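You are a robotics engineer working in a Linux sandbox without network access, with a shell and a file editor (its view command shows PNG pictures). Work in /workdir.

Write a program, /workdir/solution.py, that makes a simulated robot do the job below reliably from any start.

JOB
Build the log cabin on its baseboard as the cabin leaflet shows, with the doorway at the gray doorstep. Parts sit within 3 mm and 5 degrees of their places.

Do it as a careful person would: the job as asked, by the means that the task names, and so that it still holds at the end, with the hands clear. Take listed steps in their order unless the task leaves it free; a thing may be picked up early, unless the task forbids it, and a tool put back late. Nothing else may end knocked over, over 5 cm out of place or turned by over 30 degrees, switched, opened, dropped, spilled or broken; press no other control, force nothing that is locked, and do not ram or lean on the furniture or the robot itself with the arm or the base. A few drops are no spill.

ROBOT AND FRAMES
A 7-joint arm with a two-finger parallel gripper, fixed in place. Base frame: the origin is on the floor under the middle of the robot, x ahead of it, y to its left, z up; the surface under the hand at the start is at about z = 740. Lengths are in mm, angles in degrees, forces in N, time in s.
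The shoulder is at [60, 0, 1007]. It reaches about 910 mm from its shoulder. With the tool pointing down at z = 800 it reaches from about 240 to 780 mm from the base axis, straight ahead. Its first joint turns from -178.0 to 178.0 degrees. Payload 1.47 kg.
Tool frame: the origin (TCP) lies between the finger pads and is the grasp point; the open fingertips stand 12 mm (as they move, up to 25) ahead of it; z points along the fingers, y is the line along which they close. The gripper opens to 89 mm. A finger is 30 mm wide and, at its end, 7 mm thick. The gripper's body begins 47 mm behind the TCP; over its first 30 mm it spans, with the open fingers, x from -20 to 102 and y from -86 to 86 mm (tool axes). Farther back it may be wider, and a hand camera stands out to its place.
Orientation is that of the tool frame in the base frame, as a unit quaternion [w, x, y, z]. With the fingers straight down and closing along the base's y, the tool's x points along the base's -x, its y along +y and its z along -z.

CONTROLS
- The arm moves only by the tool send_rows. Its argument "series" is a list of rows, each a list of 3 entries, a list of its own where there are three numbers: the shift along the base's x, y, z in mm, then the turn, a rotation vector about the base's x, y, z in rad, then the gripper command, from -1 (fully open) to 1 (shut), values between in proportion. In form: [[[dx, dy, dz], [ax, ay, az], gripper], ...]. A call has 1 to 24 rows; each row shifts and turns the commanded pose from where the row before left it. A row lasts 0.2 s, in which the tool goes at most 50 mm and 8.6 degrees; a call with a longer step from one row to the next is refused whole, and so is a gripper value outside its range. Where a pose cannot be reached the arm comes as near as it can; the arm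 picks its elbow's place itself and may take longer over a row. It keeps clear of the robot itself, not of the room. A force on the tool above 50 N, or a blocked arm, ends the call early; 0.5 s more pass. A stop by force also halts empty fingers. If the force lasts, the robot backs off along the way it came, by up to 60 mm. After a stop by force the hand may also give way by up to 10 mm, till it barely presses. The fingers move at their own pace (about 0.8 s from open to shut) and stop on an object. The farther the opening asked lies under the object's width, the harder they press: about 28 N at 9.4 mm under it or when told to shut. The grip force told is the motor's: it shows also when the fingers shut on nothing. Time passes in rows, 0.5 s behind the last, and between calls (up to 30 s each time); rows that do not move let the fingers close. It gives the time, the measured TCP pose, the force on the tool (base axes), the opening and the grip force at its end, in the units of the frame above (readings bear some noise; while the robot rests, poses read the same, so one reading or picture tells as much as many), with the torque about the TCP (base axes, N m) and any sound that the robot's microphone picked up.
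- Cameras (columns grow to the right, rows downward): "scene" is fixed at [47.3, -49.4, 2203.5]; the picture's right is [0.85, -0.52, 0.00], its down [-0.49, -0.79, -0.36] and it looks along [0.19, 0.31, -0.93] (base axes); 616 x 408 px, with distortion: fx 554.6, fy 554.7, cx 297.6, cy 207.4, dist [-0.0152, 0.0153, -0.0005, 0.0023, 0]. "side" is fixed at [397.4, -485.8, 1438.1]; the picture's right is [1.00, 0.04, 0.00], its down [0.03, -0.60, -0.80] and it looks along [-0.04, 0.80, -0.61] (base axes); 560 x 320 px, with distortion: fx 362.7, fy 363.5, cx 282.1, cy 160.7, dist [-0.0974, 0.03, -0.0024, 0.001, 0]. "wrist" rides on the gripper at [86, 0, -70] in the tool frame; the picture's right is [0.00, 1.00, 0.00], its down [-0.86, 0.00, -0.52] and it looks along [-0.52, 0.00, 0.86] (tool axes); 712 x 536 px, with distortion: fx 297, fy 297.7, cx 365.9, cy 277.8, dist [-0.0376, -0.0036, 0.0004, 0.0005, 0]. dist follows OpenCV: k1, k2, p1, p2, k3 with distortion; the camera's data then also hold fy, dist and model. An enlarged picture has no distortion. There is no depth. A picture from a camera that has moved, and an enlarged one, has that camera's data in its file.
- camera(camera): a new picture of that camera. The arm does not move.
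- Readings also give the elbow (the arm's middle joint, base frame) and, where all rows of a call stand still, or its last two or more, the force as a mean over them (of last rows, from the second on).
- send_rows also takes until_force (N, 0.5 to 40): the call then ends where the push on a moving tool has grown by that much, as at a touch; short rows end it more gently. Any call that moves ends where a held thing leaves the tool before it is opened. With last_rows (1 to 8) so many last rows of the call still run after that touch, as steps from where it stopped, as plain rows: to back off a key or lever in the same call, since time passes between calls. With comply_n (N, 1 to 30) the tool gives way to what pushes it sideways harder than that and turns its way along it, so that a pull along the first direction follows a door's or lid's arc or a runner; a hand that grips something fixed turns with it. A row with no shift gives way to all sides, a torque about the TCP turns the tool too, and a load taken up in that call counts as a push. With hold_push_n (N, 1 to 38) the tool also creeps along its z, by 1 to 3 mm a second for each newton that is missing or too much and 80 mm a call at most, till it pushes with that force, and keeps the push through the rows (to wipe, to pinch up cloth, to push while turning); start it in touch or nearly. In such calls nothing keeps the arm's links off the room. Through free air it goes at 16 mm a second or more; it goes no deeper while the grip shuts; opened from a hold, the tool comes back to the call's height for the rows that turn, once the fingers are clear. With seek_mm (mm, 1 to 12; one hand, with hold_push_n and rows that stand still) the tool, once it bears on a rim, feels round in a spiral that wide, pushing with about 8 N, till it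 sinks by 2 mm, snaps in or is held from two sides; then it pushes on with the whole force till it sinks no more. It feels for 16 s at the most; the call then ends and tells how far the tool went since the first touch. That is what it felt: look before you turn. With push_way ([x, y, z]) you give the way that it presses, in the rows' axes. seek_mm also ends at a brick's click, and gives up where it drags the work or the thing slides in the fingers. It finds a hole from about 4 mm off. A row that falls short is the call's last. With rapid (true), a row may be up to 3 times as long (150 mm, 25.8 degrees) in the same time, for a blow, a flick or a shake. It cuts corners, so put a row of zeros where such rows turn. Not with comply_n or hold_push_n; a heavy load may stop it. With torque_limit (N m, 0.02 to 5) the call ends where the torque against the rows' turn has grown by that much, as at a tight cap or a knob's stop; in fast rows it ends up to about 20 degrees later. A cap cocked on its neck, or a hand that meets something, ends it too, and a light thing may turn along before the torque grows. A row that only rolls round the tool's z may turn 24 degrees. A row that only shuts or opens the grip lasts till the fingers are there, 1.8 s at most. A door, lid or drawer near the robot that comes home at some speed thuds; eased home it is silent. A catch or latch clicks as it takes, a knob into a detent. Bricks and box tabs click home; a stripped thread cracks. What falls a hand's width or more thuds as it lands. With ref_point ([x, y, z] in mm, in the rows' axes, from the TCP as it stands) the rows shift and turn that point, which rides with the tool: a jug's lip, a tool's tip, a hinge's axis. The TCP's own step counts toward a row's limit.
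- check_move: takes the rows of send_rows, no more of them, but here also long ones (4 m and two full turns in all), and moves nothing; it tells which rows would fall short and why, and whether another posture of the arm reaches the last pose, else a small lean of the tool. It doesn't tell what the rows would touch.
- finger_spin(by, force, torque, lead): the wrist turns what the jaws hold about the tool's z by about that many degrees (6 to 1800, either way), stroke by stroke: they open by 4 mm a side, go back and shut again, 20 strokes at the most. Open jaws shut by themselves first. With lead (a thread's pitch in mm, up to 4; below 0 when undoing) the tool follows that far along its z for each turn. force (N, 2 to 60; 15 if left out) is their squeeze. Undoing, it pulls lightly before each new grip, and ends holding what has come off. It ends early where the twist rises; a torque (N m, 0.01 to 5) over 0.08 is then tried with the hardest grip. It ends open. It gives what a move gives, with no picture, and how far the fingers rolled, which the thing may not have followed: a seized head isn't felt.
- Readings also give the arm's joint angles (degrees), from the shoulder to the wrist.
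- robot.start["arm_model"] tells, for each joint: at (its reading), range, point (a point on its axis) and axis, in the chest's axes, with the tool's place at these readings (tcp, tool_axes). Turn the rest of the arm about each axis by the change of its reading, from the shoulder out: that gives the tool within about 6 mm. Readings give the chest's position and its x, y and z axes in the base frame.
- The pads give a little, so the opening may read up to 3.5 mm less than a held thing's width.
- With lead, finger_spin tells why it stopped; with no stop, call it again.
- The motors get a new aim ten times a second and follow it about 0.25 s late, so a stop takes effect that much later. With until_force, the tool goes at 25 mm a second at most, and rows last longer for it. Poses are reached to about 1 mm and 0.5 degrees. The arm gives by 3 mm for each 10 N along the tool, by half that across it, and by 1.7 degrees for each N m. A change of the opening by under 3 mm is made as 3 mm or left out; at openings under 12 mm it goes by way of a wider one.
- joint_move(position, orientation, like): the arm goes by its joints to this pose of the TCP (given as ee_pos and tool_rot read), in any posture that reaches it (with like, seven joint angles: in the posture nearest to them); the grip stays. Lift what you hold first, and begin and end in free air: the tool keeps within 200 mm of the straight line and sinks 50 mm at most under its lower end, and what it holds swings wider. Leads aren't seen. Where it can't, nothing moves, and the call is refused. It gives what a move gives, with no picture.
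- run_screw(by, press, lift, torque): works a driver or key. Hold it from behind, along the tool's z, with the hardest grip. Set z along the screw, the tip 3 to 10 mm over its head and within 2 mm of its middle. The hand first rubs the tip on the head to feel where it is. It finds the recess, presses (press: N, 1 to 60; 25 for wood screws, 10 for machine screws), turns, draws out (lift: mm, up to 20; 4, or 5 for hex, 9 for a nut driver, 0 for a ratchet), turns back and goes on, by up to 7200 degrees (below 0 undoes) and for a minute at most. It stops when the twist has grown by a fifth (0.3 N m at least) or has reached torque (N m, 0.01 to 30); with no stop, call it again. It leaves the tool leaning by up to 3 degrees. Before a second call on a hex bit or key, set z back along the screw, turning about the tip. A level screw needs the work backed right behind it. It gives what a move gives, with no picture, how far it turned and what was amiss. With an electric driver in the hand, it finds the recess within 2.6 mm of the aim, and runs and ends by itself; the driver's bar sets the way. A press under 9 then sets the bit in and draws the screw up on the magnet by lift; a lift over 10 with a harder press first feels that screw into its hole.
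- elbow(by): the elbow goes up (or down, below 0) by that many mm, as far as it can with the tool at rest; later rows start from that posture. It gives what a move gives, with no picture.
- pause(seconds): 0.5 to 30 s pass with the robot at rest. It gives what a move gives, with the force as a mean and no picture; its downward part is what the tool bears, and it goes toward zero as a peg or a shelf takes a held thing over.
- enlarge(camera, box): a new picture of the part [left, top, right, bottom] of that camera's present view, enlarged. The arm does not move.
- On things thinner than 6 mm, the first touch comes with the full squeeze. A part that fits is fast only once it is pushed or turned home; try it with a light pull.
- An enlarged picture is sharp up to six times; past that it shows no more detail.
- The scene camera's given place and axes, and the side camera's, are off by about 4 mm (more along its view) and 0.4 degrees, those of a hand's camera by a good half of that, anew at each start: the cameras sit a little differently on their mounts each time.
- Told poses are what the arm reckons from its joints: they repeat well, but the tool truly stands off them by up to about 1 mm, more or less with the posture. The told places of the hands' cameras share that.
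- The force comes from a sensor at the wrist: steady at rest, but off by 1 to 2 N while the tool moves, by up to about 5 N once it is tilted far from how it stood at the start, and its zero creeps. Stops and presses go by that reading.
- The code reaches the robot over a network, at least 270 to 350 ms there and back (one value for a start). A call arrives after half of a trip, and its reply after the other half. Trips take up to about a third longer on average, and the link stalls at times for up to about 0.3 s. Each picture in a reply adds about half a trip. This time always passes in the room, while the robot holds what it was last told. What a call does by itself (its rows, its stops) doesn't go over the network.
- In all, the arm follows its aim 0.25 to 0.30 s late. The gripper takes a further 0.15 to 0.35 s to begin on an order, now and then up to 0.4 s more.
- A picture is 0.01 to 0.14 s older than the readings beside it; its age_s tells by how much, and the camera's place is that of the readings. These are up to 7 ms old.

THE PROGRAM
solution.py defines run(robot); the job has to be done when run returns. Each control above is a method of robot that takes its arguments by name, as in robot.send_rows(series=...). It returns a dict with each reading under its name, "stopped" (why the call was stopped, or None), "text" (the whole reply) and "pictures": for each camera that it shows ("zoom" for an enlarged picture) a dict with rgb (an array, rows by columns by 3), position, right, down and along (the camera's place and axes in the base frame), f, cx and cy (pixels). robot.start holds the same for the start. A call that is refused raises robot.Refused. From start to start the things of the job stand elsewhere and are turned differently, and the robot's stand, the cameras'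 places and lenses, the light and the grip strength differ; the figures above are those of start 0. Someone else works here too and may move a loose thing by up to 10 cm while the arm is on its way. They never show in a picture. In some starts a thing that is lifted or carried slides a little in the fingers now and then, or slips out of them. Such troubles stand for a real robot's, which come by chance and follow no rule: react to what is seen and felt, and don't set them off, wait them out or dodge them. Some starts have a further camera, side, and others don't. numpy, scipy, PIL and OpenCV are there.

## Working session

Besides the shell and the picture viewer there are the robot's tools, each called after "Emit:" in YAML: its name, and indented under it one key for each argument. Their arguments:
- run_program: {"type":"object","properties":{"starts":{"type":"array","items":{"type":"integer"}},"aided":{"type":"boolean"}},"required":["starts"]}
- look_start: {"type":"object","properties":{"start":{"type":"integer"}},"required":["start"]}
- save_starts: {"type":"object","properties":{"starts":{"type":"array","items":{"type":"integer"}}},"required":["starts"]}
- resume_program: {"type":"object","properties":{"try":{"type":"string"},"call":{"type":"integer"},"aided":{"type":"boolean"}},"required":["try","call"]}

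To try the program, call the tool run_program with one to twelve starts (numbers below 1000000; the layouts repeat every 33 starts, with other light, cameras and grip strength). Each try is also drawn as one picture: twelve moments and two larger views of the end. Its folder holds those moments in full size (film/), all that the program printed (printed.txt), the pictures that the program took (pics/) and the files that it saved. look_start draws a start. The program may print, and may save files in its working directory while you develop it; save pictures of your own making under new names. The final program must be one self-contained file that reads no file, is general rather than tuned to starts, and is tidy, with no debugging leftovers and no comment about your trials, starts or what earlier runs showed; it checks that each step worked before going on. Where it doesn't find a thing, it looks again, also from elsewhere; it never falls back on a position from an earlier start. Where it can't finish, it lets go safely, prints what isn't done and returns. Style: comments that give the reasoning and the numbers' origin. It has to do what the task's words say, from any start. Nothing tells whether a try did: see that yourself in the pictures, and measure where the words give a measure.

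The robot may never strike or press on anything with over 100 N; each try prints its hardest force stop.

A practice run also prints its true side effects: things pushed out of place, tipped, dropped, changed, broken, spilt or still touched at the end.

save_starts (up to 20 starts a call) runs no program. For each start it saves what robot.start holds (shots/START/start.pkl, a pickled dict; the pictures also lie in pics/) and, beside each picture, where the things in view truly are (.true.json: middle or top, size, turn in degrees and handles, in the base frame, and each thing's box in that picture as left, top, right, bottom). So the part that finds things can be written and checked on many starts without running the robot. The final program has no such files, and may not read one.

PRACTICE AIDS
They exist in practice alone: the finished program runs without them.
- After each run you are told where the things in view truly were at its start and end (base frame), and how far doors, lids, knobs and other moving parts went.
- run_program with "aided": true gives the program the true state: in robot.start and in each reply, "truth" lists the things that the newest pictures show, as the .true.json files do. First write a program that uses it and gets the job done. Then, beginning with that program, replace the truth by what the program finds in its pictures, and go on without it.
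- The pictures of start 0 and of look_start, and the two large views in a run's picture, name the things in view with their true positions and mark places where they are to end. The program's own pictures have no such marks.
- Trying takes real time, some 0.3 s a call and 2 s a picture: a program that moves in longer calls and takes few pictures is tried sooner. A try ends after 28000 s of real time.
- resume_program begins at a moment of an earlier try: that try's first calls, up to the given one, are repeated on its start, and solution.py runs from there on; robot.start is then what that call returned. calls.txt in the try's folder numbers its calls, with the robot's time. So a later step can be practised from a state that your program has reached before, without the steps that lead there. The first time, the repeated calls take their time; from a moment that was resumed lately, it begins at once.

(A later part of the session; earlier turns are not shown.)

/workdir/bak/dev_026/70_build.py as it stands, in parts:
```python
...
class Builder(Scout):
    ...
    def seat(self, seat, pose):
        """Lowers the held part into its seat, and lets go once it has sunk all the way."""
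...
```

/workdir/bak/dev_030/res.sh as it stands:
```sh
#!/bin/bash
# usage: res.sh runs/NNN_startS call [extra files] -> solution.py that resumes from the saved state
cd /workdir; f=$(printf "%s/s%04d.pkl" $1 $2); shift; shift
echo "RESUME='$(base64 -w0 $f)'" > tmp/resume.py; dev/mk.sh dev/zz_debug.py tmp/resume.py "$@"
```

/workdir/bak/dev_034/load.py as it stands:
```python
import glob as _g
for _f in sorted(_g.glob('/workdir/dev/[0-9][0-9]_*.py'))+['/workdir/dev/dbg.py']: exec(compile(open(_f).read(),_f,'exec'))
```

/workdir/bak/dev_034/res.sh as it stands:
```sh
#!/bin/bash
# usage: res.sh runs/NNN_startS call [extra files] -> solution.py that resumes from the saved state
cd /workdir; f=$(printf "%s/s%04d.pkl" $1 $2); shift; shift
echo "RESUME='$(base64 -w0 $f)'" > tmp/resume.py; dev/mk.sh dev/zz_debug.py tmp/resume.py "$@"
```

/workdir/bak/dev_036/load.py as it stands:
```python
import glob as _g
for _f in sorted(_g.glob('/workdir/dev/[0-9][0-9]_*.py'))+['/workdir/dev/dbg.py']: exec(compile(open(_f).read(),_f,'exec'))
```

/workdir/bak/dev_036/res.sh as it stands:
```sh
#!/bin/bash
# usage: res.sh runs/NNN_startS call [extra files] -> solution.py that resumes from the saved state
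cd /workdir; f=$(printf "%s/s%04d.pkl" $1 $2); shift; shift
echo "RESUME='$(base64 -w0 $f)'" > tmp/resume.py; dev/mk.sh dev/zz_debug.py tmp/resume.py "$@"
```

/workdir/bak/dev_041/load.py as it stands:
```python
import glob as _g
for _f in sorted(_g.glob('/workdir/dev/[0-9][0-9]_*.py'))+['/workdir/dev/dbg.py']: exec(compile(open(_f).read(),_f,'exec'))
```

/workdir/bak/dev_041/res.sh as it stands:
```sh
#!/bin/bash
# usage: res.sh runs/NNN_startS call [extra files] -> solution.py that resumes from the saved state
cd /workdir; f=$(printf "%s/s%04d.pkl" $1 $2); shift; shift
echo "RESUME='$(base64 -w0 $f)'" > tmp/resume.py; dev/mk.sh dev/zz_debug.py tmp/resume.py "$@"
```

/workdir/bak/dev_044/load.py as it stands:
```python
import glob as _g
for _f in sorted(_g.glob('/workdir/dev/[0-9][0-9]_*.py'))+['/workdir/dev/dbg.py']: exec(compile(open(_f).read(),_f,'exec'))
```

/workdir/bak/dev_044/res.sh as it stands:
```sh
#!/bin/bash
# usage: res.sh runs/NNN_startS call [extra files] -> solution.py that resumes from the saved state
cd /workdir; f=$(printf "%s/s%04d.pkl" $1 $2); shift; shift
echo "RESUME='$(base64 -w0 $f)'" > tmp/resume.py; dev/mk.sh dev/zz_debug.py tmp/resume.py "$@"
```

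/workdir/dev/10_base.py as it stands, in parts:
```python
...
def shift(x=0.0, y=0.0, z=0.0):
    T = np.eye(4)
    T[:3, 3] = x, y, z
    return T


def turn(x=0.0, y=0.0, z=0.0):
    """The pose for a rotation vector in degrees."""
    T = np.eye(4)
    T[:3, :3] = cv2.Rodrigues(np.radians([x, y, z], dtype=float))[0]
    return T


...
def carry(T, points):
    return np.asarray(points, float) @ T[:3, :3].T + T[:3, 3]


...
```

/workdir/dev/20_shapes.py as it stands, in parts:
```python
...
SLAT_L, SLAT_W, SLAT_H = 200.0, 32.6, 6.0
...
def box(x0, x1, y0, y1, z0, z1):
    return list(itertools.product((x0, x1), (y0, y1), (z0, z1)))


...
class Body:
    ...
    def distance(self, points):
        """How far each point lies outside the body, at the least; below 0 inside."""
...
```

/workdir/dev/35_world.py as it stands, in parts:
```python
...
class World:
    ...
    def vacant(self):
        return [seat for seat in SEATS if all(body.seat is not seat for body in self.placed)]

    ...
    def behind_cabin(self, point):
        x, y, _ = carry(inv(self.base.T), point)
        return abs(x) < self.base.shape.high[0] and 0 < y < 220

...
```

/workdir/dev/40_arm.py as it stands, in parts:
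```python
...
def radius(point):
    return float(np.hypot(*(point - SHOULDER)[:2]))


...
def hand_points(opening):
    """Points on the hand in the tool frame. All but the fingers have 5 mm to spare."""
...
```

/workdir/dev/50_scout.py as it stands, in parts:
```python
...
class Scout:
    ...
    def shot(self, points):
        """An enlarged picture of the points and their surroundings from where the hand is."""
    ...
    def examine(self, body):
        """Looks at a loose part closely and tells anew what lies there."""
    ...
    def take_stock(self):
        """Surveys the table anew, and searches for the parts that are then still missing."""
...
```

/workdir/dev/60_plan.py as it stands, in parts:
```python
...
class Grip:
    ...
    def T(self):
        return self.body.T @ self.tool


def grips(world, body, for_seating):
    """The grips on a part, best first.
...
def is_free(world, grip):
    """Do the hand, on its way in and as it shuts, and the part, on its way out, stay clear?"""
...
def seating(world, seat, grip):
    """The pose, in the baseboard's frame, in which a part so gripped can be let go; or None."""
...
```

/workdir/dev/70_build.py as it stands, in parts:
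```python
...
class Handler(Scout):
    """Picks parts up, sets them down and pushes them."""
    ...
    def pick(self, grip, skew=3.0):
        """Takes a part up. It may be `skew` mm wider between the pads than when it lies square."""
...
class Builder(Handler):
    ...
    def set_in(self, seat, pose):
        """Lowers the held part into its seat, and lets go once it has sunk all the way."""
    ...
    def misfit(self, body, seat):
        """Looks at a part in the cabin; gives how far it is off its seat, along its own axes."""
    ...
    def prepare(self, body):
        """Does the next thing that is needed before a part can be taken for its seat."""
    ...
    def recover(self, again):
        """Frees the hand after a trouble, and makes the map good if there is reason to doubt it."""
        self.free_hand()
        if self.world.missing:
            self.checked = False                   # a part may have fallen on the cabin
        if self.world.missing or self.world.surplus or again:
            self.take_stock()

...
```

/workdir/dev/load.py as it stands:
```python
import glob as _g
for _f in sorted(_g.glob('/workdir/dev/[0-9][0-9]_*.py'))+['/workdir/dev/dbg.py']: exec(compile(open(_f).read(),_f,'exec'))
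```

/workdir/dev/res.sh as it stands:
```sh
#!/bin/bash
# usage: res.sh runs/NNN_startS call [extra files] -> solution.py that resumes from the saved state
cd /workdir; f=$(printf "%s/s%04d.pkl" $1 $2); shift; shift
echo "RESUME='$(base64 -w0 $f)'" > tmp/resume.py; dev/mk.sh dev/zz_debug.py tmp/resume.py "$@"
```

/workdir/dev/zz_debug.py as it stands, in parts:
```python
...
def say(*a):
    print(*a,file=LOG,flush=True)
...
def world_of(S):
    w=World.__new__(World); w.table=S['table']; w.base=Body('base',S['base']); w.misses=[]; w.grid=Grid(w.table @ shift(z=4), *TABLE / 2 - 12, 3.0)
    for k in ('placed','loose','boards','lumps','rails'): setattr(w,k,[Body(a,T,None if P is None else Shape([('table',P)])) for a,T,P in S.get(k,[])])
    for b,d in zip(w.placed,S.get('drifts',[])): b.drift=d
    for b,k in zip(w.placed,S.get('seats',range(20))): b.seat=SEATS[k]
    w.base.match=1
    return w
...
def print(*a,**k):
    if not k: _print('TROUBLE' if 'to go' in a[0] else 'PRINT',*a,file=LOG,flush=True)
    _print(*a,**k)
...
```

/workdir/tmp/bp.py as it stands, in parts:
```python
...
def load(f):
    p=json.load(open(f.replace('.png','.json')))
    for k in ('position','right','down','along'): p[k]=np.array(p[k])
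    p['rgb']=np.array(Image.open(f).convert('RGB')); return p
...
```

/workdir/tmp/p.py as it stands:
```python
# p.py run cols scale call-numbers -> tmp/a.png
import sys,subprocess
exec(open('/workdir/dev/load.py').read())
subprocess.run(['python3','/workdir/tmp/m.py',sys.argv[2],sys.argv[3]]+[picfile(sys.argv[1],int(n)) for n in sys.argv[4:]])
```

```bash
cd /workdir; grep -B3 -A8 "FELL" runs/045_start77/log.txt | cut -c1-200; grep examine runs/045_start77/log.txt | sed -n '8,12p;30,32p'; grep -n enlarge runs/045_start77/calls.txt | awk -F: '{print $2}' | awk '$1>830 && $1<900{printf $1" "}'; ls runs/045_start77/pics | head -8; sed -n 835,852p runs/045_start77/calls.txt | tr '\n' ';'
```

```text
835  pick slat [ 439.6 -142.9  760.5] yaw 89.8 pitch 0.0 roll -0.0 m 0.77 hold [-12.   0.  23.] lean 0 open 44.6 -> 32.8
839  line_up dhold [0.15, -0.27, -0.18, 0.01, 0.07, -0.14] m 0.76 dbase [-0.19, 0.14, -0.01] m 0.66
   h -0.3 False
RESULT 31 10 FELL
851  stock: missing {} surplus {}
887  stock done: missing {} surplus {} []
893  examine slat [566.  135.4 743.5] yaw 90.6 pitch 0.0 roll -0.0 m 0.76
902  pick gable [455.7  40.9 845.8] yaw 3.1 pitch 0.1 roll 0.0 m 0.64 hold [ 0.  -0.  28.2] lean 0 open 34.4 -> 14.4
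909  put gable [ 459.  -279.   775.9] yaw 0.5 pitch 0.1 roll 0.1 m 0.64
917  examine slat [566.  135.3 743.5] yaw 90.7 pitch 0.0 roll -0.0 m 0.73
926  pick gable [447.3 192.3 845.9] yaw 3.0 pitch 0.1 roll 0.0 m 0.65 hold [ 0.  -0.  28.2] lean 0 open 34.4 -> 14.4
934  put gable [318.6 421.3 775.4] yaw 0.3 pitch 0.0 roll -0.1 m 0.65
893  examine slat [566.  135.4 743.5] yaw 90.6 pitch 0.0 roll -0.0 m 0.76
917  examine slat [566.  135.3 743.5] yaw 90.7 pitch 0.0 roll -0.0 m 0.73
941  examine slat [565.9 135.6 743.5] yaw 90.6 pitch -0.0 roll -0.0 m 0.69
967  examine slat [565.7 135.5 743.5] yaw 90.6 pitch 0.0 roll -0.0 m 0.72
991  examine slat [565.8 135.6 743.5] yaw 90.6 pitch 0.0 roll -0.0 m 0.64
1536  examine slat [565.9 135.6 743.5] yaw 90.7 pitch 0.0 roll -0.0 m 0.73
1582  examine slat [565.8 135.5 743.5] yaw 90.6 pitch 0.0 roll -0.0 m 0.66
1625  examine slat [565.9 135.5 743.5] yaw 90.7 pitch 0.0 roll -0.0 m 0.74
839 848 851 855 858 862 865 869 873 876 879 883 887 890 893 897 1004_zoom.json
1004_zoom.png
1007_zoom.json
1007_zoom.png
1012_zoom.json
1012_zoom.png
1030_zoom.json
1030_zoom.png
835 1468.6 s send_rows;836 1471.8 s send_rows;837 1473.2 s pause;838 1474.6 s pause;839 1475.0 s enlarge;840 1477.0 s send_rows;841 1479.0 s send_rows;842 1482.5 s send_rows;843 1483.9 s send_rows;844 1485.4 s send_rows;845 1486.9 s send_rows;846 1491.0 s send_rows;847 1492.5 s pause;848 1492.8 s enlarge;849 1495.3 s send_rows;850 1496.6 s pause;851 1497.0 s enlarge;852 1501.0 s send_rows;
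```

```bash
cd /workdir; python3 tmp/p.py 045_start77 3 0.7 839 848 851 890 893 1536; cat > tmp/t62.py <<'E'
exec(open('/workdir/dev/load.py').read())
w=world_of(sorted(glob.glob('runs/045_start77/k*.pkl'))[3])
b=[b for b in w.loose if b.kind=='slat' and w.behind_cabin(b.middle)][0]; b.match=.7
print(carry(inv(w.base.T),b.points).round())
for l in w.lumps+w.boards: print(carry(inv(w.base.T),l.points)[::2,:2].round().tolist())
import collections
C=collections.Counter()
for g in list(grips(w,b,False))[:3000:7]:
    hand=hand_points(round(g.opening)); P=carry(g.T,hand)
    bad=[o.kind for o in w.boards+w.obstacles if o.distance(P).min()<1.3]+(['table'] if P[:,2].min()-w.table[2,3]<1.3 else [])
    bad2=[o.kind for o in w.boards+w.obstacles if o is not b and o.distance(carry(b.T@shift(z=12*np.sign(b.T[2,2])),b.shape.at)).min()<0]
    C[tuple(bad),tuple(bad2)]+=1
print(C)
E
python3 tmp/t62.py
```

```text
[[  88.  127.  -21.]
 [  88.  127.  -15.]
 [  87.   94.  -21.]
 [  87.   94.  -15.]
 [-112.  135.  -22.]
 [-112.  135.  -16.]
 [-113.  102.  -22.]
 [-113.  102.  -16.]]
[[628.0, 109.0], [630.0, 142.0], [546.0, 206.0], [280.0, 252.0], [-256.0, 281.0], [-268.0, 273.0], [-259.0, 158.0], [-247.0, 148.0]]
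[[-351.0, 232.0], [-351.0, 241.0], [-362.0, 250.0], [-518.0, 267.0], [-539.0, 259.0], [-532.0, 228.0], [-511.0, 212.0], [-392.0, 204.0]]
[[138.0, -222.0], [156.0, 96.0], [428.0, -238.0], [445.0, 80.0]]
[[-465.0, -188.0], [-448.0, 130.0], [-175.0, -203.0], [-158.0, 115.0]]
Counter({(('lump',), ()): 68, (('base', 'lump'), ()): 16, (('board', 'slat', 'lump', 'table'), ()): 6, (('slat', 'lump', 'table'), ()): 4, (('base', 'lump', 'table'), ()): 1, (('board', 'base', 'lump', 'table'), ()): 1, (('lump', 'table'), ()): 1})
```

View /workdir/tmp/a.png

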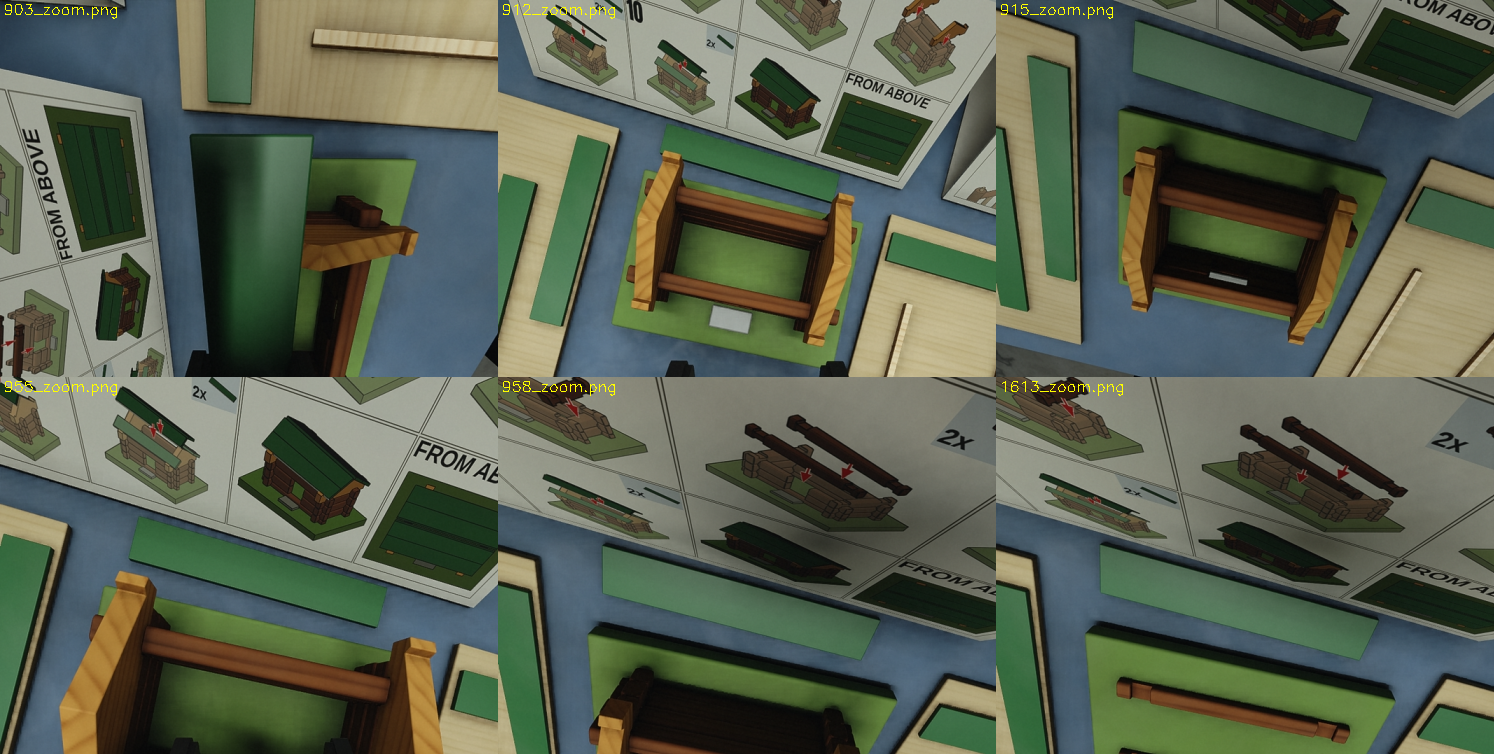

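```bash
cd /workdir; grep -h -B3 "SLIP" runs/0[34]*/log.txt | grep "SLIP\| pick " | sed 's/yaw.*hold/hold/' | cut -c1-110; grep -c "" /dev/null; grep -l "slat isn't to be seen in its seat" runs/0[34]*/log.txt; cat tmp/less.py; grep "== " runs/04[23]*/log.txt runs/03[789]*/log.txt runs/040*/log.txt| cut -c1-150
```

```text
815  pick slat [ 477.3 -189.8  760.4] hold [-12.   0.  23.] lean 0 open 44.6 -> 32.6
   SLIP at [ 452.5 -111.1  923.3] t 1485.1 since grip 7.1 opening 0.0
   SLIP at [ 385.6 -338.3  824. ] t 1311.3 since grip 3.0 opening 0.0
   SLIP at [431.7 -43.9 895.3] t 1946.9 since grip 358.0 opening 0.0
1296  pick slat [ 441.9 -322.   760.2] hold [-12.   0.  23.] lean 0 open 44.6 -> 32.8
   SLIP at [403.7 -85.2 947.8] t 2220.3 since grip 8.3 opening 0.0
621  pick end [ 411.5 -330.9  759.8] hold [ 0.   0.  17.7] lean 0 open 26.4 -> 14.3
   SLIP at [ 436.2 -216.3  856.6] t 1109.2 since grip 5.2 opening 0.0
   SLIP at [495.  283.7 825.4] t 1016.1 since grip 3.0 opening 0.0
339  pick door [188.8 542.8 758.5] hold [13.   0.  17.7] lean 0 open 26.4 -> 14.4
   SLIP at [206.9 515.  840.4] t 592.2 since grip 5.1 opening 0.0
701  pick slat [434.9 157.4 759.8] hold [-12.   0.  23.] lean 0 open 52.6 -> 32.8
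   SLIP at [270.1 382.8 907. ] t 1224.9 since grip 15.0 opening 22.0
849  pick slat [510.9 242.7 759.8] hold [-12.   0.  23.] lean 0 open 44.6 -> 32.8
   SLIP at [480.4 266.5 895.4] t 1469.3 since grip 5.9 opening 0.0
464  pick end [ 43.7 673.1 759. ] hold [ 0.   0.  17.7] lean 0 open 26.4 -> 14.3
   SLIP at [151.3 592.7 846. ] t 792.5 since grip 5.1 opening 0.0
901  pick slat [516.5 244.5 760.2] hold [-12.   0.  23.] lean 0 open 44.6 -> 32.8
   SLIP at [511.7 258.  913.8] t 1531.7 since grip 5.0 opening 0.0
   SLIP at [414.  351.3 827.4] t 442.7 since grip 3.4 opening 0.0
   SLIP at [ 378.8 -155.9  833.3] t 1293.2 since grip 3.6 opening 0.0
725  pick slat [450.1 240.  760.2] hold [-12.   0.  23.] lean 0 open 44.6 -> 32.9
   SLIP at [304.4 418.4 924.2] t 1272.8 since grip 8.4 opening 0.0
   SLIP at [ 87.4 683.1 827.5] t 256.0 since grip 3.6 opening 0.0
793  pick slat [455.4 142.6 760.2] hold [-12.   0.  23.] lean 0 open 52.6 -> 32.8
   SLIP at [430.8 173.9 892.6] t 1403.2 since grip 6.0 opening 0.0
286  pick door [526.5 131.7 759.2] hold [13.  -0.  17.7] lean 0 open 26.4 -> 14.4
   SLIP at [513.3 131.1 806.2] t 501.6 since grip 5.7 opening 0.0
375  pick door [585.   15.7 759.4] hold [13.   0.  17.7] lean 0 open 26.4 -> 14.4
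   SLIP at [488.6 138.7 848.8] t 679.0 since grip 5.3 opening 0.0
820  pick slat [561.3 207.3 760.6] hold [-12.   0.  23.] lean 0 open 44.6 -> 32.8
   SLIP at [510.  259.9 905.4] t 1458.1 since grip 6.8 opening 0.0
202  pick door [699.5  26.  759.1] hold [13.   0.  17.7] lean 0 open 26.4 -> 14.4
   SLIP at [513.6 202.6 856.1] t 362.8 since grip 6.6 opening 0.0
551  pick end [121.  591.8 759.1] hold [ 0.   0.  17.7] lean 0 open 34.4 -> 14.4
   SLIP at [345.2 428.9 866.9] t 960.7 since grip 6.1 opening 0.0
573  pick long [584.  465.2 759.7] hold [-7.   0.  17.7] lean 0 open 26.4 -> 14.4
   SLIP at [510.6 289.6 868.1] t 1028.8 since grip 7.2 opening 0.0
857  pick slat [ 479.6 -157.8  761. ] hold [-12.   0.  23.] lean 0 open 52.6 -> 32.9
   SLIP at [ 480.5 -148.4  888.4] t 1526.6 since grip 6.1 opening 15.2
   SLIP at [ 93.6 685.  827.9] t 236.8 since grip 3.3 opening 0.0
553  pick end [ 43.9 673.7 759.3] hold [ 0.   0.  17.7] lean 0 open 26.4 -> 14.4
   SLIP at [134.3 603.3 843.2] t 929.7 since grip 4.8 opening 0.0
536  pick long [261.1 707.6 758.9] hold [-1.2  0.  20. ] lean 10 open 26.4 -> 14.4
   SLIP at [292.5 582.9 870.6] t 925.6 since grip 6.8 opening 0.0
752  pick slat [552.3 118.2 760.2] hold [-12.   0.  23.] lean 0 open 44.6 -> 32.8
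   SLIP at [555.4 117.2 862.1] t 1284.6 since grip 5.2 opening 0.0
   SLIP at [551.7 102.3 832.8] t 1375.8 since grip 3.3 opening 0.0
606  pick gable [ 584.  -274.2  775. ] hold [-0.  -0.  28.2] lean 0 open 26.4 -> 14.4
   SLIP at [ 545.6 -140.1  880.5] t 1136.0 since grip 6.2 opening 0.0
482  pick end [399.3 546.3 759.9] hold [ 0.   0.  17.7] lean 0 open 26.4 -> 14.4
   SLIP at [449.5 284.6 865.4] t 870.3 since grip 5.8 opening 0.0
890  pick slat [371.1 -91.3 761.2] hold [-12.   0.  23.] lean 0 open 52.6 -> 32.8
   SLIP at [391.2  -3.7 886.5] t 1573.5 since grip 6.7 opening 0.0
980  pick slat [428.3 -93.6 761.2] hold [-12.   0.  23.] lean 0 open 44.6 -> 32.8
   SLIP at [501.9  89.2 950.1] t 1729.5 since grip 6.1 opening 0.0
0
runs/034_start32/log.txt
runs/034_start7/log.txt
runs/034_start8/log.txt
runs/044_start80/log.txt
LESS=(36,)
runs/038_start19/log.txt:474 == right end log of course 5 off 0.15 [ 0.3 -0.1  0.3  0.1  0.1 -0.1] m 0.75 t 842
runs/039_start14/log.txt:650 == lower back roof slat off 0.30 [-0.9 -0.2  0.2  1.3  0.1 -0.1] m 0.71 t 1124
runs/039_start14/log.txt:682 == lower front roof slat off 0.28 [ 0.7  0.3 -0.1  1.4 -0.1  0. ] m 0.75 t 1181
runs/039_start14/log.txt:714 == upper back roof slat off 0.38 [-0.1  0.5 -0.3  1.9 -0.   0. ] m 0.62 t 1235
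runs/039_start14/log.txt:747 == upper front roof slat off 0.48 [ 0.8  0.1  0.7 -2.4 -0.2  0.1] m 0.64 t 1295
runs/039_start14/log.txt:753 == lower back roof slat off 0.49 [-0.8 -1.2  0.4  2.3  0.   0. ] m 0.72 t 1302
runs/039_start14/log.txt:759 == lower front roof slat off 0.29 [ 0.7  0.5  0.1  1.1 -0.1  0. ] m 0.79 t 1310
runs/039_start14/log.txt:765 == upper back roof slat off 0.42 [-0.   0.1 -0.7  2.1 -0.2  0.2] m 0.57 t 1318
runs/039_start14/log.txt:771 == upper front roof slat off 0.58 [ 0.9  1.1  1.  -1.4 -0.1  0. ] m 0.67 t 1325
runs/040_start14/log.txt:651 == lower back roof slat off 0.28 [-0.6 -0.6 -0.1  1.2  0.1 -0.1] m 0.70 t 1125
runs/040_start14/log.txt:682 == lower front roof slat off 0.46 [ 1.3  0.4 -0.4  1.4 -0.   0. ] m 0.74 t 1180
runs/040_start14/log.txt:712 == upper back roof slat off 0.36 [-0.6  0.3 -0.3  1.8 -0.  -0. ] m 0.64 t 1231
runs/040_start14/log.txt:744 == upper front roof slat off 0.34 [ 0.9  0.5 -0.1  1.6  0.1  0.2] m 0.65 t 1288
runs/040_start14/log.txt:750 == lower back roof slat off 0.67 [-0.3 -1.7  1.   1.4  0.2  0.3] m 0.59 t 1296
runs/040_start14/log.txt:756 == lower front roof slat off 0.61 [ 1.5  1.  -0.4  1.3  0.1  0.3] m 0.79 t 1304
runs/040_start14/log.txt:762 == upper back roof slat off 0.44 [-0.8 -0.5 -0.3  2.1 -0.1  0.5] m 0.62 t 1311
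runs/040_start14/log.txt:768 == upper front roof slat off 0.60 [ 0.8  1.6 -0.3  2.1  0.1  0.4] m 0.68 t 1319
```

```bash
cd /workdir; sed -n 1,148p dev/35_world.py; sed -n 1,94p dev/30_vision.py
```

```text
# ---------------------------------------------------------------- the table and what lies on it

TABLE = np.array([1280.0, 596.0])  # its sides, measured in the pictures
TABLE_Z = 740.0                    # as the task tells it; a touch makes it exact later
LEAFLET_LEAN = 30.0                # the leaflets lean back by 33 degrees or more
WOOD = ("log", "gable")
CELL = 4.0                         # of the lattice in which fallen parts are sought
SLIDING = [4, 4, 0.01, 0.01, 0.01, 3]      # the slack of a thing that only slides on the ground


def disc(cells):
    return cv2.getStructuringElement(cv2.MORPH_ELLIPSE, (int(cells) | 1,) * 2)


def blobs(mask, least):
    """The connected parts of a mask that have at least so many cells, largest first."""
    count, labels, stats, _ = cv2.connectedComponentsWithStats(mask.astype(np.uint8))
    order = sorted(range(1, count), key=lambda k: -stats[k, cv2.CC_STAT_AREA])
    return [labels == k for k in order if stats[k, cv2.CC_STAT_AREA] >= least]


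class Grid:
    """A level raster of points around the origin of T, on which pictures are laid flat."""

    def __init__(self, T, half_x, half_y, cell):
        x, y = np.meshgrid(np.arange(-half_x, half_x, cell), np.arange(-half_y, half_y, cell))
        self.T, self.cell = T, cell
        self.points = carry(T, np.stack([x, y, 0 * x], -1))

    def share(self, views, paints, hiding=(), spread=0.2):
        """How much each cell looks like one of the paints: a mean of the views, NaN if unseen."""
        total, count = np.zeros((2,) + self.points.shape[:2])
        for view in views:
            pixels = view.project(self.points)[0]
            seen = view.sees(self.points) & (view.sample(pixels, view.covered(hiding)) == 0)
            rgb = view.sample(pixels)[seen]
            tints = tint(rgb) - view.cast
            total[seen] += np.max([likeness(paint, tints, spread) for paint in paints], axis=0)
            count[seen] += 1
        return total / np.where(count > 0, count, np.nan)

    def footprint(self, bodies, spare=0.0):
        mask = np.zeros(self.points.shape[:2], np.uint8)
        back = inv(self.T)
        for body in bodies:
            cells = (carry(back, body.points) - carry(back, self.points[0, 0]))[:, :2] / self.cell
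            cv2.fillConvexPoly(mask, cv2.convexHull(cells.round().astype(np.int32)), 1)
        return cv2.dilate(mask, disc(2 * spare / self.cell)) > 0

    def rectangles(self, inside, around, sides, yaws):
        """Scores and frames, best first, of rectangles with one map in and another round them."""
        inner = (sides / self.cell).round().astype(int)
        outer, size = inner + 8, inside.shape[::-1]
        best, best_yaw = np.zeros((2,) + inside.shape)
        for yaw in yaws:
            M = cv2.getRotationMatrix2D(np.array(size) / 2, yaw, 1)
            sums = [cv2.boxFilter(cv2.warpAffine(image, M, size), -1, tuple(window),
                                  normalize=False, borderType=cv2.BORDER_CONSTANT)
                    for image, window in ((inside, inner), (around, outer), (around, inner))]
            score = sums[0] / inner.prod() + (sums[1] - sums[2]) / (outer.prod() - inner.prod())
            score = cv2.warpAffine(score, M, size, flags=cv2.WARP_INVERSE_MAP)
            best, best_yaw = np.maximum(best, score), np.where(score > best, yaw, best_yaw)
        while True:
            cell = np.unravel_index(best.argmax(), best.shape)
            yaw = heading(self.T[:3, 0]) + best_yaw[cell]
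            yield best[cell], shift(*self.points[cell]) @ turn(z=yaw)
            best[np.linalg.norm(self.points - self.points[cell], axis=2) < min(sides) - 10] = 0


def find_table(views):
    """The table's frame (x to the right, y away from the robot), or None."""
    grid = Grid(shift(z=TABLE_Z), 1400, 1400, 6.0)
    blue = (grid.share(views, ["table"], spread=0.14) > 0.8).astype(np.uint8)
    patches = blobs(cv2.morphologyEx(blue, cv2.MORPH_OPEN, disc(5)), 250)
    if not patches:
        return None
    cells = grid.points[np.any(patches, axis=0)]
    # The leaflets hide much of the back. The front edge is where most blue cells line up foremost.
    yaws = bearing(cells.mean(0)) + np.arange(-60, 60, 0.25)
    depths = np.array([cells @ level(yaw) for yaw in yaws])
    depths -= np.percentile(depths, 0.1, axis=1, keepdims=True)
    T = turn(z=yaws[np.clip(15 - depths, 0, 10).sum(1).argmax()] - 90)
    low, high = np.percentile(carry(inv(T), cells), [0.1, 99.9], axis=0)
    if (high - low)[0] < 0.7 * TABLE[0] or (high - low)[1] > 1.2 * TABLE[1]:
        return None
    return T @ shift((low[0] + high[0]) / 2, low[1] - 3 + TABLE[1] / 2, TABLE_Z)


def base_guesses(views, table):
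    """The two poses of the baseboard that fit the best green rectangle."""
    grid = Grid(table @ shift(z=BASE_H), *TABLE / 2, 3.0)
    green = np.nan_to_num(grid.share(views, ["base"]))
    slab = SHAPES["base"].corners[0]
    _, T = next(grid.rectangles(green, -green, np.ptp(slab, axis=0)[:2], np.arange(0.0, 180, 2)))
    return [T @ turn(z=yaw) @ shift(y=-slab[:, 1].mean()) for yaw in (0, 180)]


def find_base(views, table):
    tries = [Body("base", T) for T in base_guesses(views, table)]
    for body in tries:
        fit([body], views, [6, 6, 4, 0.1, 0.1, 3], reach=(8, 4, 2))
    best = max(tries, key=lambda body: body.match)
    return best if best.match > 0.4 else None


def lying_poses(kind, step):
    """The ways in which a part can rest, with x along it, on ground at z = 0 or by a step in it."""
    if kind == "slat":
        return [shift(z=SLAT_H / 2), shift(z=SLAT_H / 2 + RAIL_H)]
    if kind == "gable":
        # It stands, lies flat, or leans on something.
        return [shift(z=LOG_H / 2)] + [shift(y=-side * 4, z=z) @ turn(x=-side * tilt) for side in
                                       (-1, 1) for z, tilt in ((GABLE_W / 2, 90), (18, 60))]
    poses = [shift(z=LOG_H / 2), shift(z=LOG_W / 2) @ turn(x=90)]
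    poses += [shift(z=LOG_H / 2) @ turn(x=roll) for roll in (-45, 45) if step]
    return poses + [turn(z=180) @ T for T in poses] if kind == "door" else poses


def best_bars(share, cell, kinds):
    """For each kind, the score, cell and angle of the bar that fits best into a map."""
    size = int(np.hypot(*share.shape)) + 2
    found = {kind: (-1.0,) for kind in kinds}
    for angle in np.arange(0.0, 180.0, 3.0):
        M = cv2.getRotationMatrix2D((share.shape[1] / 2, share.shape[0] / 2), angle, 1)
        M[:, 2] += (size - np.array(share.shape[::-1])) / 2
        turned = cv2.warpAffine(share.astype(np.float32), M, (size, size))

        def mean(length, width, along=0.0, across=0.0):
            window = int(length / cell) | 1, int(width / cell) | 1
            blurred = cv2.blur(turned, window, borderType=cv2.BORDER_CONSTANT)
            return np.roll(blurred, (round(across / cell), round(along / cell)), (0, 1))

        for kind in kinds:
            length, width = (SHAPES[kind].high - SHAPES[kind].low)[:2]
            # The bar is full, also near both its ends, and the paint stops at its ends and sides.
            inside = np.minimum(*(mean(14, width - 4, s * (length / 2 - 9)) for s in (-1, 1)))
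            beyond = np.maximum(*(mean(6, width - 4, s * (length / 2 + 8)) for s in (-1, 1)))
            beside = sum(mean(length, 4, 0, s * (width / 2 + 7)) for s in (-1, 1))
            score = 0.6 * mean(length - 4, width - 2) + 0.4 * inside - 0.35 * beyond - 0.15 * beside
            spot = np.unravel_index(score.argmax(), score.shape)
            if score[spot] > found[kind][0]:
                found[kind] = score[spot], cv2.invertAffineTransform(M) @ [*spot[::-1], 1], angle
    return found


def likely_poses(cells, votes, shape):
    """Poses in which a part covers the most votes: of many random tries, the best ones breed.

# ---------------------------------------------------------------- pictures

# The hand's camera in the tool frame, as the robot's data give it.
EYE = frame(np.c_[[0, 1, 0], unit([-0.856, 0, -0.517]), unit([-0.517, 0, 0.856])],
            [85.8, 0.0, -70.7])
# Paints as ranges of (ln R/G, ln B/G), which shading hardly changes: from the
# lit to the shaded look, read off pictures that were balanced on the baseboard.
PAINTS = {
    "log": ((0.40, -0.45), (0.70, -0.65)),
    "gable": ((0.26, -0.72), (0.56, -0.88)),
    "slat": ((-0.30, -0.18), (-0.90, -0.62)),
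    "base": ((-0.26, -0.57), (-0.36, -0.85)),
    "step": ((-0.03, -0.03), (0.0, 0.0)),
    "board": ((0.06, -0.20), (0.13, -0.36)),
    "table": ((-0.20, 0.14), (-0.45, 0.32)),
}
TABLE_TINT = np.array([-0.25, 0.18])


def tint(rgb):
    """The 4 grey levels that are added keep the grain of dark pixels small."""
    logs = np.log(np.maximum(rgb, 0) + 4.0)
    return logs[..., [0, 2]] - logs[..., 1:2]


def likeness(paint, tints, spread=0.2):
    a, b = np.array(PAINTS[paint], np.float32)
    along = np.clip((tints - a) @ (b - a) / ((b - a) @ (b - a)), 0, 1)
    return np.exp(-((tints - a - along[..., None] * (b - a)) ** 2).sum(-1) / spread ** 2)


def colour_cast(views):
    """The table is the bluest thing in the room, which tells how a camera shifts all tints."""
    rgb = np.vstack([view.rgb[::3, ::3].reshape(-1, 3) for view in views])
    tints = tint(rgb[(rgb.max(1) > 60) & (rgb.max(1) < 250)])
    blue = tints[:, 1] - tints[:, 0]
    return np.median(tints[blue > np.percentile(blue, 99) - 0.15], axis=0) - TABLE_TINT


def tip_ahead(opening):
    """The fingertips' lead over the TCP: on 55 mm links they swing from 12 (open) to 25 mm."""
    return math.sqrt(55.0 ** 2 - (opening / 2 - 9.0) ** 2) - 30.0


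class View:
    """A picture without distortion, and the camera that took it."""

    def __init__(self, picture, opening=None, mount=np.eye(4), cast=np.zeros(2)):
        self.f, self.centre = picture["f"], np.array([picture["cx"], picture["cy"]])
        rgb = np.asarray(picture["rgb"], np.float32)
        self.known = np.ones(rgb.shape[:2], np.float32)
        if picture.get("dist") is not None:
            told = np.array([[self.f, 0, self.centre[0]], [0, picture["fy"], self.centre[1]],
                             [0, 0, 1]])
            ideal = told.copy()
            ideal[1, 1] = self.f
            rgb, self.known = (cv2.undistort(image, told, np.array(picture["dist"], float),
                                             None, ideal) for image in (rgb, self.known))
        self.rgb = cv2.GaussianBlur(rgb, (0, 0), 0.7)
        axes = Rotation.from_matrix(np.c_[picture["right"], picture["down"], picture["along"]])
        self.told = frame(axes.as_matrix(), picture["position"])
        self.T = self.told @ mount
        self.cast = cast
        self.opening = opening     # None for a fixed camera

    @property
    def eye(self):
        return self.T[:3, 3]

    @property
    def tool(self):
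        return self.told @ inv(EYE)

    def project(self, points):
        local = carry(inv(self.T), points)
        depth = local[..., 2].clip(1.0)
        return self.centre + self.f * local[..., :2] / depth[..., None], depth

    def sees(self, points, margin=4):
        """Which points lie in the picture and aren't behind the fingers."""
        pixels, depth = self.project(points)
        size = np.array(self.rgb.shape[1::-1])
        seen = (depth > 20) & ((pixels > margin) & (pixels < size - 1 - margin)).all(-1)
        if self.opening is not None:
            eye, local = carry(inv(self.tool), self.eye), carry(inv(self.tool), points)
            reach = np.minimum(1, (tip_ahead(self.opening) + 3 - eye[2])
                               / (local[..., 2] - eye[2]).clip(1e-3))
            seen &= eye[0] + reach * (local[..., 0] - eye[0]) > 20
        return seen

    def covered(self, bodies, spare=1.5, paints=tuple(PAINTS)):
        """A mask of the pixels that the bodies' pieces in those paints fill, with mm to spare."""
        mask = np.zeros(self.known.shape, np.uint8)
        for body in bodies:
```

```bash
cd /workdir; cat > tmp/rel.py <<'E'
TRIALS=[(31,6.6),(31,10),(31,16),(31,22),(21,5.6),(21,10),(21,16)]*5
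_let=Handler.let_go
def let_go(self,*a):
    r=_let(self,*a)
    if getattr(self,'watch',0):
        v=self.shot(carry(self.arm.aim, box(-20, 130, -85, 85, 60, 60))); say('PIC',v.n)
        cv2.imwrite('r%04d.jpg'%v.n,v.rgb[...,::-1])
    return r
Handler.let_go=let_go
def TEST(b):
    w=b.world; seat=w.vacant[SEAT]; edge = shift(y=SLAT_W / 2, z=-SLAT_H / 2); body=None
    for less,up in TRIALS:
        seat.entries=[seat.T@shift(0,up,2.0)@edge@turn(x=-less)@inv(edge)]
        for attempt in range(4):
          try:
            if body is None:
                parts=w.strays or [x for x in w.loose if x.kind=='slat']
                body=b.examine(min(parts,key=lambda p:radius(p.middle)))
            for grip in grips(w,body,True) if body.upright else ():
                pose=seating(w,seat,grip) if is_free(w,grip) else None
                if pose is not None: break
            else:
                x,body=body,None; b.prepare(x); continue
            b.pick(grip,skew=1.5); b.watch=1; body=b.set_in(seat,pose); b.watch=0
            try: say('RESULT',less,up,b.misfit(body,seat).round(1))
            except Trouble as t: say('RESULT',less,up,'FELL'); body=None; b.take_stock()
            break
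          except Trouble as t:
            say('TROUBLE',t); body=None; b.watch=0; b.recover(True)
SEAT=1
E
dev/res.sh runs/044_start77 656 tmp/rel.py
```

```text
(no output)
```

Emit:
resume_program:
  try: "044_start77"
  call: 656

```text
start 77: the program ran to its end; ended at 3057 s after 1119 calls; force stops 0; side effects: none; picture: runs/046_start77/film.png
truly, at the start (base frame, mm): cabin baseboard middle [444.0, 115.0, 755.0], turned -87.0 degrees; end wall log middle [253.0, 485.0, 759.0], turned 83.0 degrees; end wall log middle [265.0, 352.0, 759.0], turned -90.0 degrees; doorway log middle [467.0, 263.0, 750.0], turned -2.0 degrees; doorway log middle [515.0, 315.0, 759.0], turned 0.0 degrees; long wall log middle [400.0, 465.0, 759.0], turned -90.0 degrees; end wall log middle [310.0, 498.0, 759.0], turned -90.0 degrees; end wall log middle [310.0, 352.0, 759.0], turned -90.0 degrees; doorway log middle [220.0, -342.0, 747.0], turned 118.0 degrees; doorway log middle [364.0, -334.0, 750.0], turned 2.0 degrees; long wall log middle [445.0, 465.0, 759.0], turned -90.0 degrees; end wall log middle [355.0, 498.0, 759.0], turned -90.0 degrees; end wall log middle [355.0, 352.0, 759.0], turned -90.0 degrees; long wall log middle [490.0, 465.0, 759.0], turned -90.0 degrees; long wall log middle [553.0, 536.0, 759.0], turned -69.0 degrees; cabin gable middle [491.0, -129.0, 775.0], turned -90.0 degrees
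truly, at the end (base frame, mm): cabin baseboard middle [444.0, 115.0, 755.0], turned -87.0 degrees; end wall log middle [454.0, 40.0, 790.0], turned 3.0 degrees; end wall log middle [448.0, 192.0, 771.0], turned -177.0 degrees; doorway log middle [416.0, 57.0, 780.0], turned 93.0 degrees; doorway log middle [409.0, 172.0, 800.0], turned -87.0 degrees; long wall log middle [489.0, 117.0, 780.0], turned 93.0 degrees; end wall log middle [446.0, 192.0, 809.0], turned -177.0 degrees; end wall log middle [455.0, 40.0, 771.0], turned -177.0 degrees; doorway log middle [414.0, 57.0, 800.0], turned 93.0 degrees; doorway log middle [411.0, 171.0, 780.0], turned -86.0 degrees; long wall log middle [488.0, 118.0, 800.0], turned 93.0 degrees; end wall log middle [453.0, 40.0, 809.0], turned -178.0 degrees; end wall log middle [447.0, 192.0, 790.0], turned -177.0 degrees; long wall log middle [487.0, 118.0, 819.0], turned 92.0 degrees; long wall log middle [411.0, 115.0, 819.0], turned 93.0 degrees; cabin gable middle [446.0, 193.0, 845.0], turned 2.0 degrees
[ WARN:0@37.090] global loadsave.cpp:1063 imwrite_ Unsupported depth image for selected encoder is fallbacked to CV_8U.
```

```bash
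cd /workdir; grep "RESULT\|TROUBLE\|PIC\|SLIP\|stock done" runs/046_start77/log.txt | cut -c1-150 | tr '\n' ' ' | sed 's/PIC/\nPIC/g'
```

```text
PIC 684 RESULT 31 6.6 FELL 731  stock done: missing {} surplus {} [] 
PIC 759 RESULT 31 10 [-0.9  0.   0.4  1.3  0.3  0.2] 
PIC 786 RESULT 31 16 [ 0.5 -0.6  0.4  1.2  0.3  0.4] 
PIC 812 RESULT 31 22 [ 0.  -1.2  0.9  1.3  0.3  0.3] 
PIC 838 RESULT 21 5.6 [-0.2 -1.1  1.   1.2 -0.  -0.1] 
PIC 864 RESULT 21 10 [-0.1 -1.8  1.4  1.3  0.  -0.1] 
PIC 891 RESULT 21 16 [ 2.4 -1.6  1.8  1.5  0.1 -0.1] 
PIC 918 RESULT 31 6.6 [ 0.3 -1.8  1.4  1.3 -0.  -0.2] 
PIC 944 RESULT 31 10 [-0.2 -1.9  1.5  1.3  0.2  0.1] 
PIC 971 RESULT 31 16 [ 1.  -1.9  1.7  1.4  0.1  0.1] 
PIC 998 RESULT 31 22 [-0.2 -2.5  1.4  1.1  0.1  0. ] 
PIC 1025 RESULT 21 5.6 [ 0.2 -2.1  1.4  1.2  0.  -0.1] 
PIC 1052 RESULT 21 10 [-0.5 -2.9  1.4  1.2  0.1 -0. ] 
PIC 1079 RESULT 21 16 [-0.9 -2.8  1.6  1.3  0.1 -0.1] 
PIC 1105 RESULT 31 6.6 FELL 1152  stock done: missing {} surplus {} [] 
PIC 1177 RESULT 31 10 [-0.  -2.4  2.3  1.4  0.1 -0.1] 
PIC 1204 RESULT 31 16 [ 0.5 -2.7  2.5  1.5  0.  -0.1] 
PIC 1231 RESULT 31 22 [ 0.7 -3.3  2.   1.3  0.1 -0.1] 
PIC 1257 RESULT 21 5.6 [ 0.5 -2.9  2.   1.3 -0.  -0.2] 
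PIC 1283 RESULT 21 10 [ 1.1 -2.9  2.2  1.4 -0.1 -0.3] 
PIC 1310 RESULT 21 16 [-2.5 -3.1  2.1  1.4 -0.1 -0.4] 
PIC 1336 RESULT 31 6.6 FELL 1379  stock done: missing {} surplus {} [] 
PIC 1406 RESULT 31 10 [ 0.5 -2.8  2.1  1.4 -0.2 -0.4] 
PIC 1432 RESULT 31 16 [-1.4 -2.8  2.5  1.5 -0.2 -0.4] 
PIC 1458 RESULT 31 22 [-1.2 -3.5  2.   1.2 -0.  -0.4] 
PIC 1484 RESULT 21 5.6 [ 0.5 -2.9  2.2  1.4 -0.1 -0.4] 
PIC 1510 RESULT 21 10 [ 1.3 -2.6  2.   1.4 -0.1 -0.4] 
PIC 1536 RESULT 21 16 [-1.7 -3.   2.2  1.4 -0.1 -0.5] 
PIC 1562 RESULT 31 6.6 FELL 1608  stock done: missing {} surplus {} [] 
PIC 1634 RESULT 31 10 [ 0.6 -2.5  2.2  1.4 -0.2 -0.6] 
PIC 1660 RESULT 31 16 [ 0.1 -2.9  1.9  1.4 -0.1 -0.5] 
PIC 1686 RESULT 31 22 [ 0.5 -3.1  2.4  1.3  0.  -0.3] 
PIC 1713 RESULT 21 5.6 [ 0.2 -3.1  1.7  1.2 -0.1 -0.4] 
PIC 1741 RESULT 21 10 [-1.9 -2.7  2.3  1.4 -0.3 -0.6] 
PIC 1767 RESULT 21 16 [-1.1 -2.4  2.3  1.5 -0.3 -0.7] 
```

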